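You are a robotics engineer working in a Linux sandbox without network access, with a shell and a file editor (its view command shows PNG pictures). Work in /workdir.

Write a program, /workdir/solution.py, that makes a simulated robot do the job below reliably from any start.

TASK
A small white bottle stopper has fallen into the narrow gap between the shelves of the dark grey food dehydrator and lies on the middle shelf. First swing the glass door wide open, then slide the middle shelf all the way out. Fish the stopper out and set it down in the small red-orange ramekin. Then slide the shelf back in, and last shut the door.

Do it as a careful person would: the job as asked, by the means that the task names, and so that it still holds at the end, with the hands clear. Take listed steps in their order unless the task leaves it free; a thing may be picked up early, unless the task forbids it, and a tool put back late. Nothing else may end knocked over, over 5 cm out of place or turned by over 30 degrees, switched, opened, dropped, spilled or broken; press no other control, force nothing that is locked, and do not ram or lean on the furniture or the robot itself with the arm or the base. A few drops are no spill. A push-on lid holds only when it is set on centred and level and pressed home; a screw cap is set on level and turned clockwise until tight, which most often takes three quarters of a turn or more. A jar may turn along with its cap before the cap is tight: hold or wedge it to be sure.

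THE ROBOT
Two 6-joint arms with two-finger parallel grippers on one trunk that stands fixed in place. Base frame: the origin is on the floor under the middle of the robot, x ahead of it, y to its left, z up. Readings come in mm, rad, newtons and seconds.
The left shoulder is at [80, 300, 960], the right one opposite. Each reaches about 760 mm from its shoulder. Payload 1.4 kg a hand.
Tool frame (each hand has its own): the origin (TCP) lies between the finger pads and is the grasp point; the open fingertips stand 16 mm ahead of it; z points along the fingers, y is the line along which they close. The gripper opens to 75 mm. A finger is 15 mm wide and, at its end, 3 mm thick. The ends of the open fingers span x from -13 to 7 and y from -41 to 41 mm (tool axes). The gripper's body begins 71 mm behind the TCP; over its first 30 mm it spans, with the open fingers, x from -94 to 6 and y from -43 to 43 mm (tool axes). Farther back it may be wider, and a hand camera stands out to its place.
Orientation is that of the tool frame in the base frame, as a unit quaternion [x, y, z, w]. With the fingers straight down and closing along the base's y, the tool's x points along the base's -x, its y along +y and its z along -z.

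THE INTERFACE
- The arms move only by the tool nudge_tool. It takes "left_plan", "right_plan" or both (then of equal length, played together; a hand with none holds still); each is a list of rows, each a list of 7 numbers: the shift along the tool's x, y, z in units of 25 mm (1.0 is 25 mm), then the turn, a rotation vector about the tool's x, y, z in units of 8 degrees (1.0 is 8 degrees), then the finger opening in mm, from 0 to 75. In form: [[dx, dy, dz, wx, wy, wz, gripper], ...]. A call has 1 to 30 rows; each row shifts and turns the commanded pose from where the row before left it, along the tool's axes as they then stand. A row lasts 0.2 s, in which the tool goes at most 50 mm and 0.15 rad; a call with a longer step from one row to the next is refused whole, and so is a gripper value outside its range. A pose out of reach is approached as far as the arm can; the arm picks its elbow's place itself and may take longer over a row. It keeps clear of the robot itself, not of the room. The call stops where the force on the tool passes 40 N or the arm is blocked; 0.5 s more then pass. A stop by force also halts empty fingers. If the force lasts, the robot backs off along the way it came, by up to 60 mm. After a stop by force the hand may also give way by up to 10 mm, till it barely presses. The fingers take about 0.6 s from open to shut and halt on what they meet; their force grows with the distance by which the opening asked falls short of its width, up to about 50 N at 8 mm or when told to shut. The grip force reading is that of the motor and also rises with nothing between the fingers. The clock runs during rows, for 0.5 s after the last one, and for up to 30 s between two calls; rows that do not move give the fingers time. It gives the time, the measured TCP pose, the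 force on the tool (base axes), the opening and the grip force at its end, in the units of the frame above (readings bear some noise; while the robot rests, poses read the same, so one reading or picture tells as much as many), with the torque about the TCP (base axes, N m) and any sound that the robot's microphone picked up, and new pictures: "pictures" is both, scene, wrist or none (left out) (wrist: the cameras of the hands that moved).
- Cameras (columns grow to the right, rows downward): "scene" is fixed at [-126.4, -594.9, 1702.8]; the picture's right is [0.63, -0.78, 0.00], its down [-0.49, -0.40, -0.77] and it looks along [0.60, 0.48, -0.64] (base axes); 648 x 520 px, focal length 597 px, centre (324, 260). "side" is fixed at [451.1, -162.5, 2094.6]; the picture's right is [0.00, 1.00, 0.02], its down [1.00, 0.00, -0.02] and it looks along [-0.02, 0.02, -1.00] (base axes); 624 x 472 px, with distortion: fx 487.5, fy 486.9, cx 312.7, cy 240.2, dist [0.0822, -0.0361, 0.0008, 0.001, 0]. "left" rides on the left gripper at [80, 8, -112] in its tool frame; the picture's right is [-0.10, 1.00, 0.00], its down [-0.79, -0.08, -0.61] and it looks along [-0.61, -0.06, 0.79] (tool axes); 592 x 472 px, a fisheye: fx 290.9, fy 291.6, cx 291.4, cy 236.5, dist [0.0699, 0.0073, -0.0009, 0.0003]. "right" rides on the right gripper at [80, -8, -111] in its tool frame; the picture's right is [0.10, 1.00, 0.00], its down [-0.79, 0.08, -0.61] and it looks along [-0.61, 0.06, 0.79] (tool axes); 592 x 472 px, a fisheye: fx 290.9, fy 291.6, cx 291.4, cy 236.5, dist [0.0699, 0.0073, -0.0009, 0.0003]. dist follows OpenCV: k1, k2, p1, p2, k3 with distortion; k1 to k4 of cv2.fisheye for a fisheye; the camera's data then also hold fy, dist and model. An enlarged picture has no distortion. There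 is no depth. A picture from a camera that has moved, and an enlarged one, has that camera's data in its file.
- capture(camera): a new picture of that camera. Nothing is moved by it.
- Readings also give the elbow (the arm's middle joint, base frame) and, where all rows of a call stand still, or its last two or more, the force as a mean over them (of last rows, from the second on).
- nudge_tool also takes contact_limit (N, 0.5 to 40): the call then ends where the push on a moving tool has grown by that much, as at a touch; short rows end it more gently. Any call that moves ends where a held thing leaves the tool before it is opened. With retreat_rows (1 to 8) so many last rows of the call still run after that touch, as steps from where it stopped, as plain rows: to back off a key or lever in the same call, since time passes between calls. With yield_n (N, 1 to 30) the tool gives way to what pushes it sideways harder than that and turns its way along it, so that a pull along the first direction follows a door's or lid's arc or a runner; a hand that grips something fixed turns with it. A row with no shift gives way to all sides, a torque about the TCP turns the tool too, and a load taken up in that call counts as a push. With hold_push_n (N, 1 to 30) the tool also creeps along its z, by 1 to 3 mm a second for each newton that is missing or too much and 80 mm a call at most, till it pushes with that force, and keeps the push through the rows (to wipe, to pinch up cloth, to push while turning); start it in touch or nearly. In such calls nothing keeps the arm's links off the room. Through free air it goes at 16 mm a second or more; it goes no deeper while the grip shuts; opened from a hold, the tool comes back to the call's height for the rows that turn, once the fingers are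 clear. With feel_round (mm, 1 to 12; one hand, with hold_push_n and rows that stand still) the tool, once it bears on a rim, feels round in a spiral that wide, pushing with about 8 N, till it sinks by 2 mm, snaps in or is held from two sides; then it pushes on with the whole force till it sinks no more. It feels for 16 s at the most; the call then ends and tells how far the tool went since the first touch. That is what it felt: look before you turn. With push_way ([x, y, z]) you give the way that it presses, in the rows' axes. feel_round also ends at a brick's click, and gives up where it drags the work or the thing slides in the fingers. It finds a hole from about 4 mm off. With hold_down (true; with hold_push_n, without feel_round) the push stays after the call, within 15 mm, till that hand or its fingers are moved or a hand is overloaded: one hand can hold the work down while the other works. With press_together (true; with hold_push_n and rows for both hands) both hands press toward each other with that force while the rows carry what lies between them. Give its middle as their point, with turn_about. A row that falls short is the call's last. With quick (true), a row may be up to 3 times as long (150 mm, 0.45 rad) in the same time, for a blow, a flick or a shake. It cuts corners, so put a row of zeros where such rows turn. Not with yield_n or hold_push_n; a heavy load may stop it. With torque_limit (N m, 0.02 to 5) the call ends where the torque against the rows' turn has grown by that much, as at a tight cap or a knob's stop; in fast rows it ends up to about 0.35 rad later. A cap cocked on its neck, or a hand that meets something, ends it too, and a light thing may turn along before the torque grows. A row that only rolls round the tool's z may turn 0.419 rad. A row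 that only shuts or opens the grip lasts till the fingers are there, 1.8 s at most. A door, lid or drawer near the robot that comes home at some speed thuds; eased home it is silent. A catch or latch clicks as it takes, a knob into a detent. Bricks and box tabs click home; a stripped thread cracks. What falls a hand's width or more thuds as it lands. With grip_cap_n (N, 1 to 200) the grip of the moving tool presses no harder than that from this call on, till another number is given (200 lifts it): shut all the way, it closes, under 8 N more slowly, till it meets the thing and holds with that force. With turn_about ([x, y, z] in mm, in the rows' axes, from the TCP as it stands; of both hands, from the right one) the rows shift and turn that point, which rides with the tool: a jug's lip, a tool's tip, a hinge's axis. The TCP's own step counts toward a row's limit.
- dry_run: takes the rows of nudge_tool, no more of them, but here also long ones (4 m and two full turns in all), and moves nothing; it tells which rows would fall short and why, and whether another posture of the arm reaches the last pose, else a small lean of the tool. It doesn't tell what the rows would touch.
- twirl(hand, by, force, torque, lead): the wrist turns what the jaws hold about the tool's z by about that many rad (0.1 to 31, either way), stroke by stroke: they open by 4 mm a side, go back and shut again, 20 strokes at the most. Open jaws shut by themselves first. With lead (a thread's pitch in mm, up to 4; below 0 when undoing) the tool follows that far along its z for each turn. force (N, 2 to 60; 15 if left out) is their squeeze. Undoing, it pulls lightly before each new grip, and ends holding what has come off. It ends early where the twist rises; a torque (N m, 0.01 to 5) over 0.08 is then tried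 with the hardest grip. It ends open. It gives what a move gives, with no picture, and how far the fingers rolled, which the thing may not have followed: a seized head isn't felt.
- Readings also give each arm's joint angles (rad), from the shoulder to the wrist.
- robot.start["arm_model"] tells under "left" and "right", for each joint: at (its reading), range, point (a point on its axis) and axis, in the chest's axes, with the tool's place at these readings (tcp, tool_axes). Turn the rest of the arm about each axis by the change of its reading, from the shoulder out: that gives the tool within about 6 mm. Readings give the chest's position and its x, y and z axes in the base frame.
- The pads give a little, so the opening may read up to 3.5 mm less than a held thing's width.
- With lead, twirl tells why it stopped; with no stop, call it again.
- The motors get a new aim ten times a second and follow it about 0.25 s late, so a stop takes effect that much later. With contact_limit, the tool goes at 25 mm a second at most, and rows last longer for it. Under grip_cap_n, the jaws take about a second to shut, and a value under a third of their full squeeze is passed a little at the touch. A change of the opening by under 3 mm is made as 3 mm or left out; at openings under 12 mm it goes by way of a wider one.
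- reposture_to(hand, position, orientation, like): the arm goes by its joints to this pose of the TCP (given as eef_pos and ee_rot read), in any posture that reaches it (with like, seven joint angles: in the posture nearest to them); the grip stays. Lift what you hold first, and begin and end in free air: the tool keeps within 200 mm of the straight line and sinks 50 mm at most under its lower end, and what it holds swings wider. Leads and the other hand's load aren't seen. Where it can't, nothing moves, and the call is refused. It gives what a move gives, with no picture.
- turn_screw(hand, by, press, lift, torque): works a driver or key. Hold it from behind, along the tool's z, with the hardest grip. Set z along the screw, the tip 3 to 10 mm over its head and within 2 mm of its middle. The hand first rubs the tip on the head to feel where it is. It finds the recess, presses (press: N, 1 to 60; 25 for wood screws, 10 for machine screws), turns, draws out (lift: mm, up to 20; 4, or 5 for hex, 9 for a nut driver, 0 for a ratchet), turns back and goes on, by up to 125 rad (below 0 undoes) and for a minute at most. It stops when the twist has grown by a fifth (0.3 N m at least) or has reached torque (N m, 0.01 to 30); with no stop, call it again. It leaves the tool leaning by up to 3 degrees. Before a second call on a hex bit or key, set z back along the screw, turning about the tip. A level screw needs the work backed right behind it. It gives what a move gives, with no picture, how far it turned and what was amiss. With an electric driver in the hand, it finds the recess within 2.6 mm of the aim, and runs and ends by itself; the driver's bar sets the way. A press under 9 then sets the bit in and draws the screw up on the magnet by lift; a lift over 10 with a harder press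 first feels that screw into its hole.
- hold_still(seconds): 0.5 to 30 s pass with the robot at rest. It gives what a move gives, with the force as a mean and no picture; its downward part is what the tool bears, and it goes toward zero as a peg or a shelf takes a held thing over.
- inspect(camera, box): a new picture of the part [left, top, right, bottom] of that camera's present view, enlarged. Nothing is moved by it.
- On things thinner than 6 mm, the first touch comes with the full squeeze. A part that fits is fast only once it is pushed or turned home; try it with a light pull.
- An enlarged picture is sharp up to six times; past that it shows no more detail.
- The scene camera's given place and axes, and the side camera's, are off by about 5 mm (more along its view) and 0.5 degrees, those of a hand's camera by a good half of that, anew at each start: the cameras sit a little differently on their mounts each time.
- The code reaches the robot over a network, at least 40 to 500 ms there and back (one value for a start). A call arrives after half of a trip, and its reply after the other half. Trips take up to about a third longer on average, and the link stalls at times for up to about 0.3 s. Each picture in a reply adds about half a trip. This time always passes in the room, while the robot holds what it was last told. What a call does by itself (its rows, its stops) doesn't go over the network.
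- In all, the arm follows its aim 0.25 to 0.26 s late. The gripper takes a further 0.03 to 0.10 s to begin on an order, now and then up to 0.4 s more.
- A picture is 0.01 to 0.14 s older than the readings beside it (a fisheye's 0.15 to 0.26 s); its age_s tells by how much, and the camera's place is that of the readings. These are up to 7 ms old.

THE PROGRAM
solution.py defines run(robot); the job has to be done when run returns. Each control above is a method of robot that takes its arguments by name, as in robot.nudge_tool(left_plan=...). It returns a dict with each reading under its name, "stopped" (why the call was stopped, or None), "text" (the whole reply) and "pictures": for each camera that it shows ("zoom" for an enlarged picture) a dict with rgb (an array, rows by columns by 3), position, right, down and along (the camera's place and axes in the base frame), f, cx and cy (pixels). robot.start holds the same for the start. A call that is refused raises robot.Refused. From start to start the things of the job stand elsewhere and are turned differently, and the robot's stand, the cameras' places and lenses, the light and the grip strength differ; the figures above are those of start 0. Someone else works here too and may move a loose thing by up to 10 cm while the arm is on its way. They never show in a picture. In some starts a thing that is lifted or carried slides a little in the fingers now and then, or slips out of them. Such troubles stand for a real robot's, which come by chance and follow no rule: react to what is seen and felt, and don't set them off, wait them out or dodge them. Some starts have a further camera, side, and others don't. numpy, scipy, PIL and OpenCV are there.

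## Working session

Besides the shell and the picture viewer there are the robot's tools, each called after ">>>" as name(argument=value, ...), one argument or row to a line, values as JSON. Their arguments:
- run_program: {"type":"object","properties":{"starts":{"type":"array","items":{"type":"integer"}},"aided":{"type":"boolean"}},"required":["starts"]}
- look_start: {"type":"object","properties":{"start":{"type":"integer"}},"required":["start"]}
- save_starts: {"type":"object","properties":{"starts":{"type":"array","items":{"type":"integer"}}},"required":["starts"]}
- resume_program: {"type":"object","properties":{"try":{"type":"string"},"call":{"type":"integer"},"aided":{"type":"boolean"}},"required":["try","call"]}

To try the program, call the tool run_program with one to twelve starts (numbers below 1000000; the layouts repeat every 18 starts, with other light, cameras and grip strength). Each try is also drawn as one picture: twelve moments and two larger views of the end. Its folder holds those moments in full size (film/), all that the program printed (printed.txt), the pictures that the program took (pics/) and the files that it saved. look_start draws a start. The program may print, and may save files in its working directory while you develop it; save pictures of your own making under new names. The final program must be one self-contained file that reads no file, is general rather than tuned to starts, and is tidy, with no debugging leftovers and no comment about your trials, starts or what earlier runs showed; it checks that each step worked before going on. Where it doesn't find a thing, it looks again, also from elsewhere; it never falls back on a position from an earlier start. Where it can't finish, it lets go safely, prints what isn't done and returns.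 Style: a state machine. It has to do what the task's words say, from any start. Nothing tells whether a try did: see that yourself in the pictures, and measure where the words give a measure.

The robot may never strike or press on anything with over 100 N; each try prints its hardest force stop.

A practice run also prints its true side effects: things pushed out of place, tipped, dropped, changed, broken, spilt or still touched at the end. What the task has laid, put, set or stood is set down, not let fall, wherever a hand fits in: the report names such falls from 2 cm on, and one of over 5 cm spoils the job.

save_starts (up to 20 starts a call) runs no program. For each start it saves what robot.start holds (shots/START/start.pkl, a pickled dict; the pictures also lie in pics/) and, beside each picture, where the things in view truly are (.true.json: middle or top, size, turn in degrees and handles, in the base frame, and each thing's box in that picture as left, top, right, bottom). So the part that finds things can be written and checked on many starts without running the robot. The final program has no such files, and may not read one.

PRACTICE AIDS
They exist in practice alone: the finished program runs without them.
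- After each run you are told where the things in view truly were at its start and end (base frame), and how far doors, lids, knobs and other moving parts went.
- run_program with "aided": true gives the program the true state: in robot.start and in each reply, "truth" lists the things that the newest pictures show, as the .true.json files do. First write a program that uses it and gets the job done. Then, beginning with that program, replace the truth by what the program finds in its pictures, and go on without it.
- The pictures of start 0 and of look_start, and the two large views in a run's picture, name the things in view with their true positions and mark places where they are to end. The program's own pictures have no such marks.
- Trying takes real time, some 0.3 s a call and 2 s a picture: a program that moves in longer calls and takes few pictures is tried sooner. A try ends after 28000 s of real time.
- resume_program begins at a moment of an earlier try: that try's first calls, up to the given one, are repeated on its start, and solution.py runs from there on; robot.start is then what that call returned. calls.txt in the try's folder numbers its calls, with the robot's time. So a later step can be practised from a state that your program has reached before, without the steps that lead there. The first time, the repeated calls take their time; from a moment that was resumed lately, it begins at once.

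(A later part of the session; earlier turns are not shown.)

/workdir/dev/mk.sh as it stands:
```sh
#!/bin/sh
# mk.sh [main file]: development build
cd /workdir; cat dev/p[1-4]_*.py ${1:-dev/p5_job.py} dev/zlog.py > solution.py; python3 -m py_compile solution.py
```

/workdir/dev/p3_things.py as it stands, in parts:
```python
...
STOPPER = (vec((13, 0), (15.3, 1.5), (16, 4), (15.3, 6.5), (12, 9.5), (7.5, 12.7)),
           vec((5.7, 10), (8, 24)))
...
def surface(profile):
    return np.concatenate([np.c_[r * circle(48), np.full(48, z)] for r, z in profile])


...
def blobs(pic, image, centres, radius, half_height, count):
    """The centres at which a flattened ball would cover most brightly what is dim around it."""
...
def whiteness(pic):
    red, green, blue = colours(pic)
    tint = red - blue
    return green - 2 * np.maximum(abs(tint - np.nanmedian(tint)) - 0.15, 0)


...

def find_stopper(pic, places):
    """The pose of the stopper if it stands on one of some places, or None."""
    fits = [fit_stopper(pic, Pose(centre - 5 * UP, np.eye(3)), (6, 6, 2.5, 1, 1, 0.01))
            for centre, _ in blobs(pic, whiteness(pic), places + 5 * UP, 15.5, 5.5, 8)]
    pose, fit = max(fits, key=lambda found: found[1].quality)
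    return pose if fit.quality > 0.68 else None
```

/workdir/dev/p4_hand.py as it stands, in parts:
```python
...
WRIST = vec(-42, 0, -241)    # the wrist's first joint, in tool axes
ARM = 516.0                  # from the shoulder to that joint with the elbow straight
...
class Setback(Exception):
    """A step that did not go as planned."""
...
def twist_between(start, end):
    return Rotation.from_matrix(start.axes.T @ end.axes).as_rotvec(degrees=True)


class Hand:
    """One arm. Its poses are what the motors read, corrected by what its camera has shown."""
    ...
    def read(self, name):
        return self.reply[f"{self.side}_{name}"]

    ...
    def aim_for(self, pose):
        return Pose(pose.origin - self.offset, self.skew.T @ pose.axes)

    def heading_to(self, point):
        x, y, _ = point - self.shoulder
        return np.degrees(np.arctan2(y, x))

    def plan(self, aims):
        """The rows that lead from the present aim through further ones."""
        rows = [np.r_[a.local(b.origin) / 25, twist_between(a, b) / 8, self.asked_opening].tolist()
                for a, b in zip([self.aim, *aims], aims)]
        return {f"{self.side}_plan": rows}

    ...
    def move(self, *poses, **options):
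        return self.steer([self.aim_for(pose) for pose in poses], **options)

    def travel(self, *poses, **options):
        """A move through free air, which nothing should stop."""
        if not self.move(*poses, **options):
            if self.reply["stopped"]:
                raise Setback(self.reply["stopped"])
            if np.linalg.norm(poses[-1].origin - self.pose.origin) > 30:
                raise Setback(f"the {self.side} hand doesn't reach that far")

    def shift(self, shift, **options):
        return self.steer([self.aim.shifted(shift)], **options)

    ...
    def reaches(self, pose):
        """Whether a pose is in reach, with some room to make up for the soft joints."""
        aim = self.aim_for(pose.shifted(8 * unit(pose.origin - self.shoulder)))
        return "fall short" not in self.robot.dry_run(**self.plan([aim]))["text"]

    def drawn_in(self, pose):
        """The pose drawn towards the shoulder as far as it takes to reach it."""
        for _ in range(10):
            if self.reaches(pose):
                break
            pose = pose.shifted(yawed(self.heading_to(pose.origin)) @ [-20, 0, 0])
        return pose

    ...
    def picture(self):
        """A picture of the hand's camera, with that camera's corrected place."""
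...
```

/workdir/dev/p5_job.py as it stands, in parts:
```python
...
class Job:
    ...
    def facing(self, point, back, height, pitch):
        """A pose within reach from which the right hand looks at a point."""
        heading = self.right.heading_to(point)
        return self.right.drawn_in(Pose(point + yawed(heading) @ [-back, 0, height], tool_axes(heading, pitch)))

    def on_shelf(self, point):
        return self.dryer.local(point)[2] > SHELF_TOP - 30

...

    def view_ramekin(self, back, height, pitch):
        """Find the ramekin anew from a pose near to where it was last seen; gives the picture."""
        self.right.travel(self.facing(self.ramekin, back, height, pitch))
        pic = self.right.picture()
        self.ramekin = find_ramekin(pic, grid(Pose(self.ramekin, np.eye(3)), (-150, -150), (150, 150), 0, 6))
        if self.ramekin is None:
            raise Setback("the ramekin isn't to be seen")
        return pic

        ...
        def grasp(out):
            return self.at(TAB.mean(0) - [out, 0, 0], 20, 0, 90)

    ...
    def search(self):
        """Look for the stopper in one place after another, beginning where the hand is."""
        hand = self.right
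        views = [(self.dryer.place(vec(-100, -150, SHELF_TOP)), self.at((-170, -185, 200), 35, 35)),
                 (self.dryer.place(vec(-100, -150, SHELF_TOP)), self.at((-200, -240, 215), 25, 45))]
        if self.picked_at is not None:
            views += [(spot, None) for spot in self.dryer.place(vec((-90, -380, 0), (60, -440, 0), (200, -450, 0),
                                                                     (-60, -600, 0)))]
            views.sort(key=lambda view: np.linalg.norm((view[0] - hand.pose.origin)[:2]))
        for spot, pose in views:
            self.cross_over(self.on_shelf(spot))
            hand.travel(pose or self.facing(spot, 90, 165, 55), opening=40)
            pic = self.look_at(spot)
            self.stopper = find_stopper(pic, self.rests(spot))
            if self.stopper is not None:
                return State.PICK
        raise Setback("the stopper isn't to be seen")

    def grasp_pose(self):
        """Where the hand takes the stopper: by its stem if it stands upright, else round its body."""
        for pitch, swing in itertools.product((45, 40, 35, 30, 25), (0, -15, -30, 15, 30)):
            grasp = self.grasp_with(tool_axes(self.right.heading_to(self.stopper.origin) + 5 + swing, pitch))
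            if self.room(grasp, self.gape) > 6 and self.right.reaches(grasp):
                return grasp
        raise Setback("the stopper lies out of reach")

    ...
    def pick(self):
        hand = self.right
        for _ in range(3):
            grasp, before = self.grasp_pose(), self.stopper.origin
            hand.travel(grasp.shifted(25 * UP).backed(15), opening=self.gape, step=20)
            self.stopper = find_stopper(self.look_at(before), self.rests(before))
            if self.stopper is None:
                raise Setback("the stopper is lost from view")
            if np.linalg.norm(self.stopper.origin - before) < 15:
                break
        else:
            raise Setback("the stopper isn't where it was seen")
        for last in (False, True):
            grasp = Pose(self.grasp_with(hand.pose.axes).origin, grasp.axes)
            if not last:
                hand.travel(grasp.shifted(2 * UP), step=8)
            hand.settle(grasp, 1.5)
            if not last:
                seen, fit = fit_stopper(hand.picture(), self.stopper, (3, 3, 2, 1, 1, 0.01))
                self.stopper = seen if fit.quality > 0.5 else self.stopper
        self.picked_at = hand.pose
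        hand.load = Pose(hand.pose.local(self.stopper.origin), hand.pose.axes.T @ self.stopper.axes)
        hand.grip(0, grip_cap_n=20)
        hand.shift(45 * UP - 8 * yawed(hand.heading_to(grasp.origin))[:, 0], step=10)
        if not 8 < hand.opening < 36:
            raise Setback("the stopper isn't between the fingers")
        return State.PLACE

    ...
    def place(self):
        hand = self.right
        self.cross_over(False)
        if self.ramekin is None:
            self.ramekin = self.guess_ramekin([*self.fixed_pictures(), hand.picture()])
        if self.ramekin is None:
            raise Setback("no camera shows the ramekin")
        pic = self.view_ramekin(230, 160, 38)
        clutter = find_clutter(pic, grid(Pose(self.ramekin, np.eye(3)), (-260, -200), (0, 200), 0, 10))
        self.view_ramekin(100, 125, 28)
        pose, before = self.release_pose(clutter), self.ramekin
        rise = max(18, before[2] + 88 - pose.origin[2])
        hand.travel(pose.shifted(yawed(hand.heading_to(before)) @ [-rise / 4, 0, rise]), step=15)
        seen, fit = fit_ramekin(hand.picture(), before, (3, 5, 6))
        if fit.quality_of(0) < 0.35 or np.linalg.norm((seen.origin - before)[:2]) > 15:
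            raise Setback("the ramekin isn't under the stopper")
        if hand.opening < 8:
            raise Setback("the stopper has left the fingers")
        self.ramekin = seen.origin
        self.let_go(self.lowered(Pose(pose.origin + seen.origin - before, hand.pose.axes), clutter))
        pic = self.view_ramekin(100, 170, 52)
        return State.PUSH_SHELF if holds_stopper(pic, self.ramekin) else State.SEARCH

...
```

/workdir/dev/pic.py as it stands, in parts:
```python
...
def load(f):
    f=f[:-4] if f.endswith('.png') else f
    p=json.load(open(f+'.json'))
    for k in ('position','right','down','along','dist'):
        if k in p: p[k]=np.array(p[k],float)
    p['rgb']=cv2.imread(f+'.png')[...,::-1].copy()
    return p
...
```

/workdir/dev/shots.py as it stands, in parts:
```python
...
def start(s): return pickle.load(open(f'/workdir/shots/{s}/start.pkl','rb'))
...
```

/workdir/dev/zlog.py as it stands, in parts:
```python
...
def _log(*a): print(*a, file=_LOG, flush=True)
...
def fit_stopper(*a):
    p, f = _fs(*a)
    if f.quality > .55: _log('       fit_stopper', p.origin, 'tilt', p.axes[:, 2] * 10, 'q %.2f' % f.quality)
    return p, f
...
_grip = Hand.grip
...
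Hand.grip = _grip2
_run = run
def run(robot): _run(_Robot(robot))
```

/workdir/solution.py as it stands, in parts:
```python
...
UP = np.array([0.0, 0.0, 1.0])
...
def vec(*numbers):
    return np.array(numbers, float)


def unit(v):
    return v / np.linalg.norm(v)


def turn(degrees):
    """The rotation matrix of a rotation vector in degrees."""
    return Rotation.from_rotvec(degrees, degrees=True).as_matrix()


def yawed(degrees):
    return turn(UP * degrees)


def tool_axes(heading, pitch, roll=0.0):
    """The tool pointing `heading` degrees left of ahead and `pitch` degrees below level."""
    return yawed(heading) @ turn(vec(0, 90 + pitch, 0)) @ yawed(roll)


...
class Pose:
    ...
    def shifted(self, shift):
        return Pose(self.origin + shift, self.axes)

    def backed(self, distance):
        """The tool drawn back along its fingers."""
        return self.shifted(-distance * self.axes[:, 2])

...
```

View /tmp/m.png

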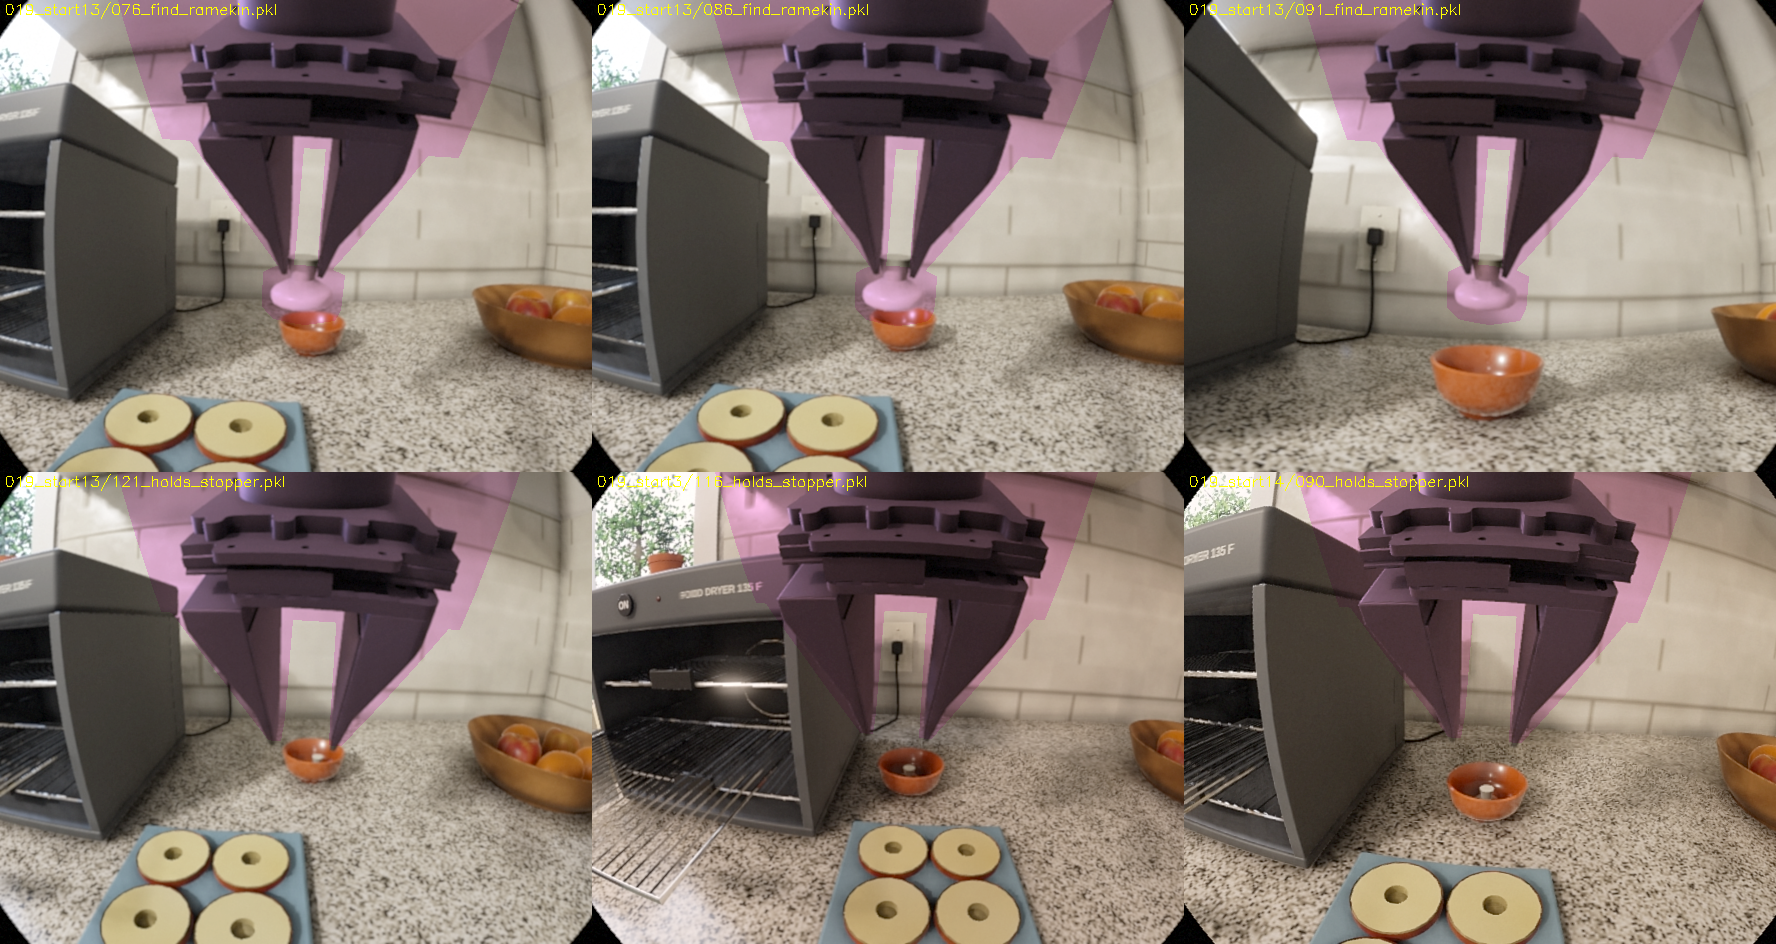

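```bash
cd /workdir && cat > /tmp/t4.py <<'EOF'
import json,glob,numpy as np
seen={}
for s in range(18):
    T={}
    for s2 in range(s,96,18):
      for f in glob.glob(f'/workdir/shots/{s2}/**/*.true.json',recursive=True):
        d=json.load(open(f)); d=d if isinstance(d,list) else d.get('things')
        for t in d: T[t['name']+str(np.round(t['centre'],-1))]=t
    door=[t for t in T.values() if t['name']=='dehydrator door'][0]['centre']; o=np.array([door[0]+1,door[1]+152,914])
    out=[]
    for t in T.values():
        c=np.array(t['centre'])-o
        if -900<c[1]<-300 and c[0]>-250 and -10<c[2]<400 and 'apple ring' not in t['name']: out.append('%s%s%s'%(t['name'][:12],c.astype(int).tolist(),'' if t['name'][:3] in('ram','blu') else t.get('size')))
    print(s,' '.join(sorted(set(out))).replace(', ',','))
EOF
python3 /tmp/t4.py | cut -c1-260
```

```text
0 blue fruit b[-45,-418,5] ramekin[174,-519,21]
1 blue fruit b[-45,-418,5] ramekin[198,-552,21]
2 blue fruit b[-45,-418,5] ramekin[209,-441,21]
3 blue fruit b[-45,-418,5] ramekin[130,-396,21]
4 blue fruit b[-45,-418,5] ramekin[158,-519,21]
5 blue fruit b[-45,-418,5] ramekin[186,-440,21]
6 blue fruit b[-45,-418,5] ramekin[175,-403,21]
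7 blue fruit b[-45,-418,5] ramekin[131,-455,21]
8 blue fruit b[-45,-418,5] ramekin[198,-504,21]
9 blue fruit b[-45,-418,5] ramekin[206,-410,21]
10 blue fruit b[-45,-418,5] ramekin[204,-484,21]
11 blue fruit b[-45,-418,5] ramekin[198,-540,21]
12 blue fruit b[-45,-418,5] ramekin[201,-518,21]
13 blue fruit b[-45,-418,5] ramekin[178,-527,21]
14 blue fruit b[-45,-418,5] ramekin[138,-442,21]
15 blue fruit b[-45,-418,5] ramekin[152,-535,21]
16 blue fruit b[-45,-418,5] ramekin[129,-528,21]
17 blue fruit b[-45,-418,5] ramekin[206,-496,21]
```

```bash
cd /workdir && python3 - <<'EOF'
def sub(f,pairs):
    s=open(f).read()
    for a,b in pairs:
        assert s.count(a)==1,(f,a,s.count(a))
        s=s.replace(a,b)
    open(f,'w').write(s)
sub('dev/p4_hand.py',[('''        """Whether a pose is in reach, with some room to make up for the soft joints."""
        aim = self.aim_for(pose.shifted(8 * unit(pose.origin - self.shoulder)))
        return "fall short" not in self.robot.dry_run(**self.plan([aim]))["text"]
''','''        """Whether a pose is in reach with the elbow still somewhat bent."""
        wrist = (pose.place(WRIST) + self.aim_for(pose).place(WRIST)) / 2
        aim = self.aim_for(pose.shifted(10 * unit(wrist - self.shoulder)))
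        return (np.linalg.norm(wrist - self.shoulder) < ARM - 11
                and "fall short" not in self.robot.dry_run(**self.plan([aim]))["text"])
'''),("for _ in range(10):\n            if self.reaches(pose)","for _ in range(25):\n            if self.reaches(pose)"),("@ [-20, 0, 0])","@ [-10, 0, 0])")])
sub('dev/p5_job.py',[
('''    def on_shelf(self, point):''','''    def above(self, point):
        """A pose within reach from which the right hand, rolled on its side, looks down on a point."""
        heading = self.right.heading_to(point)
        return self.right.drawn_in(Pose(point + yawed(heading) @ [-70, -45, 185], tool_axes(heading, 22, -90)))

    def on_shelf(self, point):'''),
('''    def view_ramekin(self, back, height, pitch):
        """Find the ramekin anew from a pose near to where it was last seen; gives the picture."""
        self.right.travel(self.facing(self.ramekin, back, height, pitch))
''','''    def view_ramekin(self, pose):
        """Find the ramekin anew, near to where it was last seen, from a pose; gives the picture."""
        self.right.travel(pose)
'''),
("self.view_ramekin(230, 160, 38)","self.view_ramekin(self.facing(self.ramekin, 220, 160, 31))"),
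("self.view_ramekin(100, 125, 28)","self.view_ramekin(self.facing(self.ramekin, 100, 125, 26))"),
("self.view_ramekin(100, 170, 52)","self.view_ramekin(self.above(self.ramekin))"),
("hand.travel(pose or self.facing(spot, 90, 165, 55), opening=40)","hand.travel(pose or self.above(spot), opening=40)"),
("self.right.reaches(grasp):\n                return grasp","self.right.reaches(grasp.shifted(25 * UP).backed(15)):\n                return grasp"),
("hand.shift(45 * UP - 8 * yawed(hand.heading_to(grasp.origin))[:, 0], step=10)","hand.shift(yawed(hand.heading_to(grasp.origin)) @ [-15, 0, 42], step=10)"),
])
s=open('dev/p3_things.py').read()
a=s.index('def find_stopper')
s=s[:a]+'''def resting(spot, axes):
    """The stopper turned to `axes` and resting on a spot."""
    points = np.concatenate([surface(part) for part in STOPPER]) @ axes.T
    return Pose(spot - [*points[:, :2].mean(0), points[:, 2].min()], axes)


def find_stopper(pic, places):
    """The pose of the stopper if it rests on one of some places, upright or not; else None."""
    light = whiteness(pic)
    spots = [centre - 5 * UP for centre, _ in blobs(pic, light, places + 5 * UP, 15.5, 5.5, 8)]
    pose, fit = max((fit_stopper(pic, resting(spot, np.eye(3)), (6, 6, 3, 1, 1, 0.01)) for spot in spots),
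                    key=lambda found: found[1].quality)
    if fit.quality < 0.8:
        spots = [centre - 12 * UP for centre, _ in blobs(pic, light, places + 12 * UP, 12, 11, 4)]
        ways = [(turn(vec(180, 0, 0)), 0.01),
                *((yawed(heading) @ turn(vec(0, 112, 0)), 20) for heading in range(0, 360, 45))]
        pose, fit = max([(pose, fit), *(fit_stopper(pic, resting(spot, axes), (7, 7, 3, 2, 2, spin))
                                        for spot in spots for axes, spin in ways)],
                        key=lambda found: found[1].quality)
    return pose if fit.quality > 0.68 else None
'''
open('dev/p3_things.py','w').write(s)
s=open('dev/zlog.py').read()
s=s.replace("_run = run\n",'''_DROP = [DROPS]
_travel = Hand.travel
_stage = [0]
def _travel2(self, *poses, **k):
    if _DROP[0] and self.load is not None:
        h = int(abs(self.robot.start['right_eef_pos'][1] * 10 + self.robot.start['left_eef_pos'][0] * 10)) % 6
        if _stage[0] == h // 2:
            _DROP[0] = 0; part = (0.15, 0.85)[h % 2]
            a, b = self.pose, poses[-1]
            self.move(Pose(a.origin + part * (b.origin - a.origin), a.axes @ turn(part * twist_between(a, b))))
            _log('DROP', h); _grip(self, 24); _grip(self, 0); raise Setback('practice drop')
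        _stage[0] += 1
    return _travel(self, *poses, **k)
Hand.travel = _travel2
_run = run
''')
open('dev/zlog.py','w').write(s)
open('dev/mk.sh','w').write('''#!/bin/sh
# mk.sh [drops]: development build
cd /workdir; (cat dev/p[1-5]_*.py; sed "s/DROPS/${1:-0}/" dev/zlog.py) > solution.py; python3 -m py_compile solution.py
''')
EOF
sh dev/mk.sh 1; python3 - <<'EOF'
import pickle
for s in range(18,48):
    st=pickle.load(open(f'/workdir/shots/{s}/start.pkl','rb')); print(s,int(abs(st['right_eef_pos'][1]*10+st['left_eef_pos'][0]*10))%6,'s' if 'side' in st['pictures'] else '-',end=' | ')
EOF
```

```text
18 4 s | 19 3 s | 20 3 s | 21 4 s | 22 5 s | 23 2 s | 24 3 s | 25 1 s | 26 1 s | 27 3 s | 28 3 - | 29 2 s | 30 2 s | 31 0 s | 32 3 s | 33 0 s | 34 1 s | 35 2 s | 36 4 s | 37 3 s | 38 5 s | 39 4 s | 40 4 s | 41 1 s | 42 4 s | 43 4 s | 44 4 - | 45 4 s | 46 4 s | 47 3 s | 
```

>>> run_program(
  starts=[31,25,23,28,18,22],
  aided=true,
)

```text
start 31: the program ran to its end; ended at 300 s after 198 calls; force stops 0; side effects: bottle stopper was dropped, not set down; picture: runs/020_start31/film.png
truly, at the start (base frame, mm): dehydrator door middle [636.0, -24.0, 1034.0], turned to 0.0 degrees (shut 0.0, open 110.0); middle drying tray middle [761.0, -20.0, 1024.0], slid to 0.0 (shut 0.0, open 180.0); bottle stopper middle [697.0, -20.0, 1038.0], turned 90.0 degrees; ramekin middle [815.0, -399.0, 935.0], turned 162.0 degrees; apple ring middle [556.0, -326.0, 928.0], turned -90.0 degrees; apple ring middle [556.0, -254.0, 928.0], turned -90.0 degrees; blue fruit board middle [592.0, -290.0, 919.0], turned -90.0 degrees; apple ring middle [628.0, -326.0, 928.0], turned -90.0 degrees; apple ring middle [628.0, -254.0, 928.0], turned -90.0 degrees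; linen chest top drawer middle [657.0, 296.0, 768.0], slid to 0.0 (shut 0.0, open 400.0); bowl cabinet drawer middle [658.0, -221.0, 769.0], slid to 0.0 (shut 0.0, open 400.0); popcorn bowl middle [692.0, 310.0, 960.0], turned -90.0 degrees; smoothie glass middle [530.0, 630.0, 979.0], turned 90.0 degrees; linen chest second drawer middle [657.0, 296.0, 603.0], slid to -0.0 (shut 0.0, open 400.0); kernel measuring cup middle [792.0, 170.0, 942.0], turned -90.0 degrees; popper power key middle [816.0, 310.0, 974.0], slid to -0.0 (shut 0.0, open 3.0)
truly, at the end (base frame, mm): dehydrator door middle [636.0, -24.0, 1034.0], turned to -0.0 degrees (shut 0.0, open 110.0); middle drying tray middle [760.0, -20.0, 1024.0], slid to 0.5 (shut 0.0, open 180.0); bottle stopper middle [605.0, -183.0, 926.0], turned -150.0 degrees; ramekin middle [815.0, -399.0, 935.0], turned 162.0 degrees; apple ring middle [556.0, -254.0, 928.0], turned -90.0 degrees; apple ring middle [556.0, -326.0, 928.0], turned -90.0 degrees; blue fruit board middle [592.0, -290.0, 919.0], turned -90.0 degrees; apple ring middle [628.0, -254.0, 928.0], turned -90.0 degrees; apple ring middle [628.0, -326.0, 928.0], turned -90.0 degrees; dehydrator power key middle [639.0, 30.0, 1171.0], slid to -0.0 (shut 0.0, open 3.0); top drying tray middle [761.0, -20.0, 1084.0], slid to 0.0 (shut 0.0, open 180.0); bottom drying tray middle [761.0, -20.0, 964.0], slid to 0.0 (shut 0.0, open 180.0); bowl cabinet drawer middle [658.0, -221.0, 769.0], slid to 0.0 (shut 0.0, open 400.0); food dehydrator middle [792.0, -20.0, 1056.0], turned -90.0 degrees; smoothie glass middle [530.0, 630.0, 979.0], turned 90.0 degrees
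truly, parts that move: dehydrator door turns from 0 (shut) to 110 (open) degrees: 0 at the start, 0 to 110 on the way, -0 at the end; middle drying tray slides from 0 (shut) to 180 (open) mm: 0 at the start, 0 to 180 on the way, 0.5 at the end; linen chest top drawer slides from 0 (shut) to 400 (open) mm: 0 at the start, 0 to 0 on the way, 0 at the end; bowl cabinet drawer slides from 0 (shut) to 400 (open) mm: 0 at the start, 0 to 0 on the way, 0 at the end; linen chest second drawer slides from 0 (shut) to 400 (open) mm: -0 at the start, -0 to -0 on the way, -0 at the end; popper power key slides from 0 (shut) to 3 (open) mm: -0 at the start, -0 to -0 on the way, -0 at the end; dehydrator power key slides from 0 (shut) to 3 (open) mm: -0 at the start, -0 to -0 on the way, -0 at the end; top drying tray slides from 0 (shut) to 180 (open) mm: 0 at the start, 0 to 0 on the way, 0 at the end
Setback in trying to set the stopper down in the ramekin: practice drop
Setback in trying to set the stopper down in the ramekin: stopped in row 6 (right hand): the held thing left the tool; the commanded pose is now the measured one
Setback in trying to find the stopper: the stopper isn't to be seen
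Setback in trying to take the stopper: the stopper is lost from view
Setback in trying to find the stopper: the stopper isn't to be seen
Not done: set the stopper down in the ramekin

start 25: the program ran to its end; ended at 331 s after 230 calls; force stops 0; side effects: none; picture: runs/020_start25/film.png
truly, at the start (base frame, mm): dehydrator door middle [586.0, -24.0, 1034.0], turned to 0.0 degrees (shut 0.0, open 110.0); middle drying tray middle [711.0, -20.0, 1024.0], slid to 0.0 (shut 0.0, open 180.0); bottle stopper middle [647.0, -20.0, 1038.0], turned 90.0 degrees; ramekin middle [718.0, -327.0, 935.0], turned -136.0 degrees; apple ring middle [506.0, -326.0, 928.0], turned -90.0 degrees; apple ring middle [506.0, -254.0, 928.0], turned -90.0 degrees; blue fruit board middle [542.0, -290.0, 919.0], turned -90.0 degrees; apple ring middle [578.0, -326.0, 928.0], turned -90.0 degrees; apple ring middle [578.0, -254.0, 928.0], turned -90.0 degrees; linen chest top drawer middle [607.0, 296.0, 768.0], slid to 0.0 (shut 0.0, open 400.0); bowl cabinet drawer middle [608.0, -221.0, 769.0], slid to 0.0 (shut 0.0, open 400.0); popcorn bowl middle [642.0, 310.0, 960.0], turned -90.0 degrees; smoothie glass middle [480.0, 630.0, 979.0], turned 90.0 degrees; linen chest second drawer middle [607.0, 296.0, 603.0], slid to -0.0 (shut 0.0, open 400.0)
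truly, at the end (base frame, mm): dehydrator door middle [574.0, -23.0, 1034.0], turned to 4.6 degrees (shut 0.0, open 110.0); middle drying tray middle [711.0, -20.0, 1024.0], slid to 0.0 (shut 0.0, open 180.0); bottle stopper middle [580.0, -151.0, 930.0], turned 86.0 degrees; ramekin middle [718.0, -327.0, 935.0], turned -136.0 degrees; apple ring middle [506.0, -254.0, 928.0], turned -90.0 degrees; apple ring middle [506.0, -326.0, 928.0], turned -90.0 degrees; blue fruit board middle [542.0, -290.0, 919.0], turned -90.0 degrees; apple ring middle [578.0, -254.0, 928.0], turned -90.0 degrees; apple ring middle [578.0, -326.0, 928.0], turned -90.0 degrees; dehydrator power key middle [589.0, 30.0, 1171.0], slid to -0.0 (shut 0.0, open 3.0); top drying tray middle [711.0, -20.0, 1084.0], slid to 0.0 (shut 0.0, open 180.0); bottom drying tray middle [711.0, -20.0, 964.0], slid to 0.0 (shut 0.0, open 180.0); smoothie glass middle [480.0, 630.0, 979.0], turned 90.0 degrees; bowl cabinet drawer middle [608.0, -221.0, 769.0], slid to 0.0 (shut 0.0, open 400.0); food dehydrator middle [742.0, -20.0, 1056.0], turned -90.0 degrees; popcorn bowl middle [642.0, 310.0, 960.0], turned -90.0 degrees
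truly, parts that move: dehydrator door turns from 0 (shut) to 110 (open) degrees: 0 at the start, 0 to 110 on the way, 4.6 at the end; middle drying tray slides from 0 (shut) to 180 (open) mm: 0 at the start, 0 to 180 on the way, 0 at the end; linen chest top drawer slides from 0 (shut) to 400 (open) mm: 0 at the start, 0 to 0 on the way, 0 at the end; bowl cabinet drawer slides from 0 (shut) to 400 (open) mm: 0 at the start, 0 to 0 on the way, 0 at the end; linen chest second drawer slides from 0 (shut) to 400 (open) mm: -0 at the start, -0 to -0 on the way, -0 at the end; dehydrator power key slides from 0 (shut) to 3 (open) mm: -0 at the start, -0 to -0 on the way, -0 at the end; top drying tray slides from 0 (shut) to 180 (open) mm: 0 at the start, 0 to 0 on the way, 0 at the end; bottom drying tray slides from 0 (shut) to 180 (open) mm: 0 at the start, 0 to 0 on the way, 0 at the end
Setback in trying to set the stopper down in the ramekin: practice drop
Setback in trying to find the stopper: the stopper isn't to be seen
Setback in trying to take the stopper: the stopper is lost from view
Setback in trying to find the stopper: the stopper isn't to be seen
Setback in trying to find the stopper: the stopper isn't to be seen
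Not done: set the stopper down in the ramekin

start 23: the program ran to its end; ended at 315 s after 202 calls; force stops 0; side effects: bottle stopper was dropped, not set down; picture: runs/020_start23/film.png
truly, at the start (base frame, mm): dehydrator door middle [636.0, -24.0, 1034.0], turned to 0.0 degrees (shut 0.0, open 110.0); middle drying tray middle [761.0, -20.0, 1024.0], slid to 0.0 (shut 0.0, open 180.0); bottle stopper middle [697.0, -20.0, 1038.0], turned 90.0 degrees; ramekin middle [823.0, -312.0, 935.0], turned 63.0 degrees; apple ring middle [556.0, -326.0, 928.0], turned -90.0 degrees; apple ring middle [556.0, -254.0, 928.0], turned -90.0 degrees; blue fruit board middle [592.0, -290.0, 919.0], turned -90.0 degrees; apple ring middle [628.0, -326.0, 928.0], turned -90.0 degrees; apple ring middle [628.0, -254.0, 928.0], turned -90.0 degrees; linen chest top drawer middle [657.0, 296.0, 768.0], slid to 0.0 (shut 0.0, open 400.0); bowl cabinet drawer middle [658.0, -221.0, 769.0], slid to 0.0 (shut 0.0, open 400.0); popcorn bowl middle [692.0, 310.0, 960.0], turned -90.0 degrees; smoothie glass middle [530.0, 630.0, 979.0], turned 90.0 degrees; linen chest second drawer middle [657.0, 296.0, 603.0], slid to -0.0 (shut 0.0, open 400.0); kernel measuring cup middle [792.0, 170.0, 942.0], turned -90.0 degrees; frother start key middle [730.0, 590.0, 938.0], slid to -0.0 (shut 0.0, open 3.0)
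truly, at the end (base frame, mm): dehydrator door middle [636.0, -24.0, 1034.0], turned to -0.0 degrees (shut 0.0, open 110.0); middle drying tray middle [761.0, -20.0, 1024.0], slid to 0.0 (shut 0.0, open 180.0); bottle stopper middle [586.0, -253.0, 943.0], turned 115.0 degrees; ramekin middle [823.0, -312.0, 935.0], turned 63.0 degrees; apple ring middle [556.0, -254.0, 928.0], turned -90.0 degrees; apple ring middle [556.0, -326.0, 928.0], turned -90.0 degrees; blue fruit board middle [592.0, -290.0, 919.0], turned -90.0 degrees; apple ring middle [628.0, -254.0, 928.0], turned -90.0 degrees; apple ring middle [628.0, -326.0, 928.0], turned -90.0 degrees; dehydrator power key middle [639.0, 30.0, 1171.0], slid to -0.0 (shut 0.0, open 3.0); top drying tray middle [761.0, -20.0, 1084.0], slid to 0.0 (shut 0.0, open 180.0); bottom drying tray middle [761.0, -20.0, 964.0], slid to 0.0 (shut 0.0, open 180.0); bowl cabinet drawer middle [658.0, -221.0, 769.0], slid to 0.0 (shut 0.0, open 400.0); smoothie glass middle [530.0, 630.0, 979.0], turned 90.0 degrees; food dehydrator middle [792.0, -20.0, 1056.0], turned -90.0 degrees
truly, parts that move: dehydrator door turns from 0 (shut) to 110 (open) degrees: 0 at the start, 0 to 110 on the way, -0 at the end; middle drying tray slides from 0 (shut) to 180 (open) mm: 0 at the start, 0 to 180 on the way, 0 at the end; linen chest top drawer slides from 0 (shut) to 400 (open) mm: 0 at the start, 0 to 0 on the way, 0 at the end; bowl cabinet drawer slides from 0 (shut) to 400 (open) mm: 0 at the start, 0 to 0 on the way, 0 at the end; linen chest second drawer slides from 0 (shut) to 400 (open) mm: -0 at the start, -0 to -0 on the way, -0 at the end; frother start key slides from 0 (shut) to 3 (open) mm: -0 at the start, -0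 to -0 on the way, -0 at the end; dehydrator power key slides from 0 (shut) to 3 (open) mm: -0 at the start, -0 to -0 on the way, -0 at the end; top drying tray slides from 0 (shut) to 180 (open) mm: 0 at the start, 0 to 0 on the way, 0 at the end
Setback in trying to set the stopper down in the ramekin: practice drop
Setback in trying to find the stopper: the stopper isn't to be seen
Setback in trying to take the stopper: the stopper is lost from view
Setback in trying to find the stopper: the stopper isn't to be seen
Setback in trying to take the stopper: the stopper is lost from view
Not done: set the stopper down in the ramekin

start 28: the program ran to its end; ended at 326 s after 207 calls; force stops 0; side effects: bottle stopper was dropped, not set down; picture: runs/020_start28/film.png
truly, at the start (base frame, mm): dehydrator door middle [586.0, -24.0, 1034.0], turned to 0.0 degrees (shut 0.0, open 110.0); middle drying tray middle [711.0, -20.0, 1024.0], slid to 0.0 (shut 0.0, open 180.0); bottle stopper middle [647.0, -20.0, 1038.0], turned 90.0 degrees; ramekin middle [791.0, -356.0, 935.0], turned 76.0 degrees; apple ring middle [506.0, -326.0, 928.0], turned -90.0 degrees; apple ring middle [506.0, -254.0, 928.0], turned -90.0 degrees; blue fruit board middle [542.0, -290.0, 919.0], turned -90.0 degrees; apple ring middle [578.0, -326.0, 928.0], turned -90.0 degrees; apple ring middle [578.0, -254.0, 928.0], turned -90.0 degrees; linen chest top drawer middle [607.0, 296.0, 768.0], slid to 0.0 (shut 0.0, open 400.0); bowl cabinet drawer middle [608.0, -221.0, 769.0], slid to 0.0 (shut 0.0, open 400.0); popcorn bowl middle [642.0, 310.0, 960.0], turned -90.0 degrees; smoothie glass middle [480.0, 630.0, 979.0], turned 90.0 degrees; linen chest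 second drawer middle [607.0, 296.0, 603.0], slid to -0.0 (shut 0.0, open 400.0); strawberry middle [-19.0, -594.0, 934.0], turned 46.0 degrees
truly, at the end (base frame, mm): dehydrator door middle [586.0, -24.0, 1034.0], turned to -0.0 degrees (shut 0.0, open 110.0); middle drying tray middle [711.0, -20.0, 1024.0], slid to 0.0 (shut 0.0, open 180.0); bottle stopper middle [584.0, -299.0, 944.0], turned 165.0 degrees; ramekin middle [791.0, -356.0, 935.0], turned 76.0 degrees; apple ring middle [506.0, -254.0, 928.0], turned -90.0 degrees; apple ring middle [506.0, -326.0, 928.0], turned -90.0 degrees; blue fruit board middle [542.0, -290.0, 919.0], turned -90.0 degrees; apple ring middle [578.0, -254.0, 928.0], turned -90.0 degrees; apple ring middle [578.0, -326.0, 928.0], turned -90.0 degrees; dehydrator power key middle [589.0, 30.0, 1171.0], slid to -0.0 (shut 0.0, open 3.0); top drying tray middle [711.0, -20.0, 1084.0], slid to 0.0 (shut 0.0, open 180.0); bottom drying tray middle [711.0, -20.0, 964.0], slid to 0.0 (shut 0.0, open 180.0); smoothie glass middle [480.0, 630.0, 979.0], turned 90.0 degrees; bowl cabinet drawer middle [608.0, -221.0, 769.0], slid to 0.0 (shut 0.0, open 400.0); food dehydrator middle [742.0, -20.0, 1056.0], turned -90.0 degrees; popcorn bowl middle [642.0, 310.0, 960.0], turned -90.0 degrees
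truly, parts that move: dehydrator door turns from 0 (shut) to 110 (open) degrees: 0 at the start, 0 to 110 on the way, -0 at the end; middle drying tray slides from 0 (shut) to 180 (open) mm: 0 at the start, 0 to 180 on the way, 0 at the end; linen chest top drawer slides from 0 (shut) to 400 (open) mm: 0 at the start, 0 to 0 on the way, 0 at the end; bowl cabinet drawer slides from 0 (shut) to 400 (open) mm: 0 at the start, 0 to 0 on the way, 0 at the end; linen chest second drawer slides from 0 (shut) to 400 (open) mm: -0 at the start, -0 to -0 on the way, -0 at the end; dehydrator power key slides from 0 (shut) to 3 (open) mm: -0 at the start, -0 to -0 on the way, -0 at the end; top drying tray slides from 0 (shut) to 180 (open) mm: 0 at the start, 0 to 0 on the way, 0 at the end; bottom drying tray slides from 0 (shut) to 180 (open) mm: 0 at the start, 0 to 0 on the way, 0 at the end
Setback in trying to set the stopper down in the ramekin: practice drop
Setback in trying to find the stopper: the stopper isn't to be seen
Setback in trying to take the stopper: the stopper is lost from view
Setback in trying to find the stopper: the stopper isn't to be seen
Setback in trying to find the stopper: the stopper isn't to be seen
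Not done: set the stopper down in the ramekin

start 18: the program ran to its end; ended at 322 s after 211 calls; force stops 0; side effects: none; picture: runs/020_start18/film.png
truly, at the start (base frame, mm): dehydrator door middle [586.0, -24.0, 1034.0], turned to 0.0 degrees (shut 0.0, open 110.0); middle drying tray middle [711.0, -20.0, 1024.0], slid to 0.0 (shut 0.0, open 180.0); bottle stopper middle [647.0, -20.0, 1038.0], turned 90.0 degrees; ramekin middle [761.0, -391.0, 935.0], turned 144.0 degrees; apple ring middle [506.0, -326.0, 928.0], turned -90.0 degrees; apple ring middle [506.0, -254.0, 928.0], turned -90.0 degrees; blue fruit board middle [542.0, -290.0, 919.0], turned -90.0 degrees; apple ring middle [578.0, -326.0, 928.0], turned -90.0 degrees; apple ring middle [578.0, -254.0, 928.0], turned -90.0 degrees; linen chest top drawer middle [607.0, 296.0, 768.0], slid to 0.0 (shut 0.0, open 400.0); bowl cabinet drawer middle [608.0, -221.0, 769.0], slid to 0.0 (shut 0.0, open 400.0); popcorn bowl middle [642.0, 310.0, 960.0], turned -90.0 degrees; smoothie glass middle [480.0, 630.0, 979.0], turned 90.0 degrees; linen chest second drawer middle [607.0, 296.0, 603.0], slid to -0.0 (shut 0.0, open 400.0); strawberry middle [-19.0, -594.0, 934.0], turned 46.0 degrees
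truly, at the end (base frame, mm): dehydrator door middle [586.0, -24.0, 1034.0], turned to -0.0 degrees (shut 0.0, open 110.0); middle drying tray middle [710.0, -20.0, 1024.0], slid to 0.4 (shut 0.0, open 180.0); bottle stopper middle [613.0, -399.0, 926.0], turned 31.0 degrees; ramekin middle [761.0, -391.0, 935.0], turned 144.0 degrees; apple ring middle [506.0, -254.0, 928.0], turned -90.0 degrees; apple ring middle [506.0, -326.0, 928.0], turned -90.0 degrees; blue fruit board middle [542.0, -290.0, 919.0], turned -90.0 degrees; apple ring middle [578.0, -254.0, 928.0], turned -90.0 degrees; apple ring middle [578.0, -326.0, 928.0], turned -90.0 degrees; dehydrator power key middle [589.0, 30.0, 1171.0], slid to -0.0 (shut 0.0, open 3.0); top drying tray middle [711.0, -20.0, 1084.0], slid to 0.0 (shut 0.0, open 180.0); smoothie glass middle [480.0, 630.0, 979.0], turned 90.0 degrees; bottom drying tray middle [711.0, -20.0, 964.0], slid to 0.0 (shut 0.0, open 180.0); bowl cabinet drawer middle [608.0, -221.0, 769.0], slid to 0.0 (shut 0.0, open 400.0); food dehydrator middle [742.0, -20.0, 1056.0], turned -90.0 degrees; popcorn bowl middle [642.0, 310.0, 960.0], turned -90.0 degrees
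truly, parts that move: dehydrator door turns from 0 (shut) to 110 (open) degrees: 0 at the start, 0 to 110 on the way, -0 at the end; middle drying tray slides from 0 (shut) to 180 (open) mm: 0 at the start, 0 to 180 on the way, 0.4 at the end; linen chest top drawer slides from 0 (shut) to 400 (open) mm: 0 at the start, 0 to 0 on the way, 0 at the end; bowl cabinet drawer slides from 0 (shut) to 400 (open) mm: 0 at the start, 0 to 0 on the way, 0 at the end; linen chest second drawer slides from 0 (shut) to 400 (open) mm: -0 at the start, -0 to -0 on the way, -0 at the end; dehydrator power key slides from 0 (shut) to 3 (open) mm: -0 at the start, -0 to -0 on the way, -0 at the end; stand mixer beater turns from 0 (shut) to 180 (open) degrees: 0 at the start, 0 to 0 on the way, 0 at the end; top drying tray slides from 0 (shut) to 180 (open) mm: 0 at the start, 0 to 0 on the way, 0 at the end
Setback in trying to set the stopper down in the ramekin: practice drop
Setback in trying to find the stopper: the stopper isn't to be seen
Setback in trying to find the stopper: the stopper isn't to be seen
Setback in trying to find the stopper: the stopper isn't to be seen
Setback in trying to find the stopper: the stopper isn't to be seen
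Not done: set the stopper down in the ramekin

start 22: the program ran to its end; ended at 258 s after 156 calls; force stops 0; side effects: none; picture: runs/020_start22/film.png
truly, at the start (base frame, mm): dehydrator door middle [636.0, -74.0, 1034.0], turned to 0.0 degrees (shut 0.0, open 110.0); middle drying tray middle [761.0, -70.0, 1024.0], slid to 0.0 (shut 0.0, open 180.0); bottle stopper middle [697.0, -70.0, 1038.0], turned 90.0 degrees; ramekin middle [795.0, -441.0, 935.0], turned 116.0 degrees; apple ring middle [556.0, -304.0, 928.0], turned -90.0 degrees; apple ring middle [556.0, -376.0, 928.0], turned -90.0 degrees; blue fruit board middle [592.0, -340.0, 919.0], turned -90.0 degrees; apple ring middle [628.0, -304.0, 928.0], turned -90.0 degrees; apple ring middle [628.0, -376.0, 928.0], turned -90.0 degrees; bowl cabinet drawer middle [658.0, -271.0, 769.0], slid to 0.0 (shut 0.0, open 400.0); linen chest top drawer middle [657.0, 246.0, 768.0], slid to 0.0 (shut 0.0, open 400.0); popcorn bowl middle [692.0, 260.0, 960.0], turned -90.0 degrees; smoothie glass middle [530.0, 580.0, 979.0], turned 90.0 degrees; linen chest second drawer middle [657.0, 246.0, 603.0], slid to -0.0 (shut 0.0, open 400.0); frother start key middle [730.0, 540.0, 938.0], slid to -0.0 (shut 0.0, open 3.0); kernel measuring cup middle [792.0, 120.0, 942.0], turned -90.0 degrees
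truly, at the end (base frame, mm): dehydrator door middle [636.0, -74.0, 1034.0], turned to 0.0 degrees (shut 0.0, open 110.0); middle drying tray middle [760.0, -70.0, 1024.0], slid to 0.3 (shut 0.0, open 180.0); bottle stopper middle [736.0, -437.0, 926.0], turned 140.0 degrees; ramekin middle [795.0, -441.0, 935.0], turned 116.0 degrees; apple ring middle [556.0, -304.0, 928.0], turned -90.0 degrees; apple ring middle [556.0, -376.0, 928.0], turned -90.0 degrees; blue fruit board middle [592.0, -340.0, 919.0], turned -90.0 degrees; apple ring middle [628.0, -304.0, 928.0], turned -90.0 degrees; apple ring middle [628.0, -376.0, 928.0], turned -90.0 degrees; dehydrator power key middle [639.0, -20.0, 1171.0], slid to -0.0 (shut 0.0, open 3.0); top drying tray middle [761.0, -70.0, 1084.0], slid to 0.0 (shut 0.0, open 180.0); bottom drying tray middle [761.0, -70.0, 964.0], slid to 0.0 (shut 0.0, open 180.0); bowl cabinet drawer middle [658.0, -271.0, 769.0], slid to 0.0 (shut 0.0, open 400.0); smoothie glass middle [530.0, 580.0, 979.0], turned 90.0 degrees; food dehydrator middle [792.0, -70.0, 1056.0], turned -90.0 degrees
truly, parts that move: dehydrator door turns from 0 (shut) to 110 (open) degrees: 0 at the start, 0 to 110 on the way, 0 at the end; middle drying tray slides from 0 (shut) to 180 (open) mm: 0 at the start, 0 to 180 on the way, 0.3 at the end; bowl cabinet drawer slides from 0 (shut) to 400 (open) mm: 0 at the start, 0 to 0 on the way, 0 at the end; linen chest top drawer slides from 0 (shut) to 400 (open) mm: 0 at the start, 0 to 0 on the way, 0 at the end; linen chest second drawer slides from 0 (shut) to 400 (open) mm: -0 at the start, -0 to -0 on the way, -0 at the end; frother start key slides from 0 (shut) to 3 (open) mm: -0 at the start, -0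 to -0 on the way, -0 at the end; dehydrator power key slides from 0 (shut) to 3 (open) mm: -0 at the start, -0 to -0 on the way, -0 at the end; bottom drying tray slides from 0 (shut) to 180 (open) mm: 0 at the start, 0 to 0 on the way, 0 at the end
Setback in trying to set the stopper down in the ramekin: practice drop
Setback in trying to take the stopper: the stopper lies out of reach
Setback in trying to take the stopper: the stopper lies out of reach
Setback in trying to take the stopper: the stopper lies out of reach
Setback in trying to take the stopper: the stopper lies out of reach
Not done: set the stopper down in the ramekin
```

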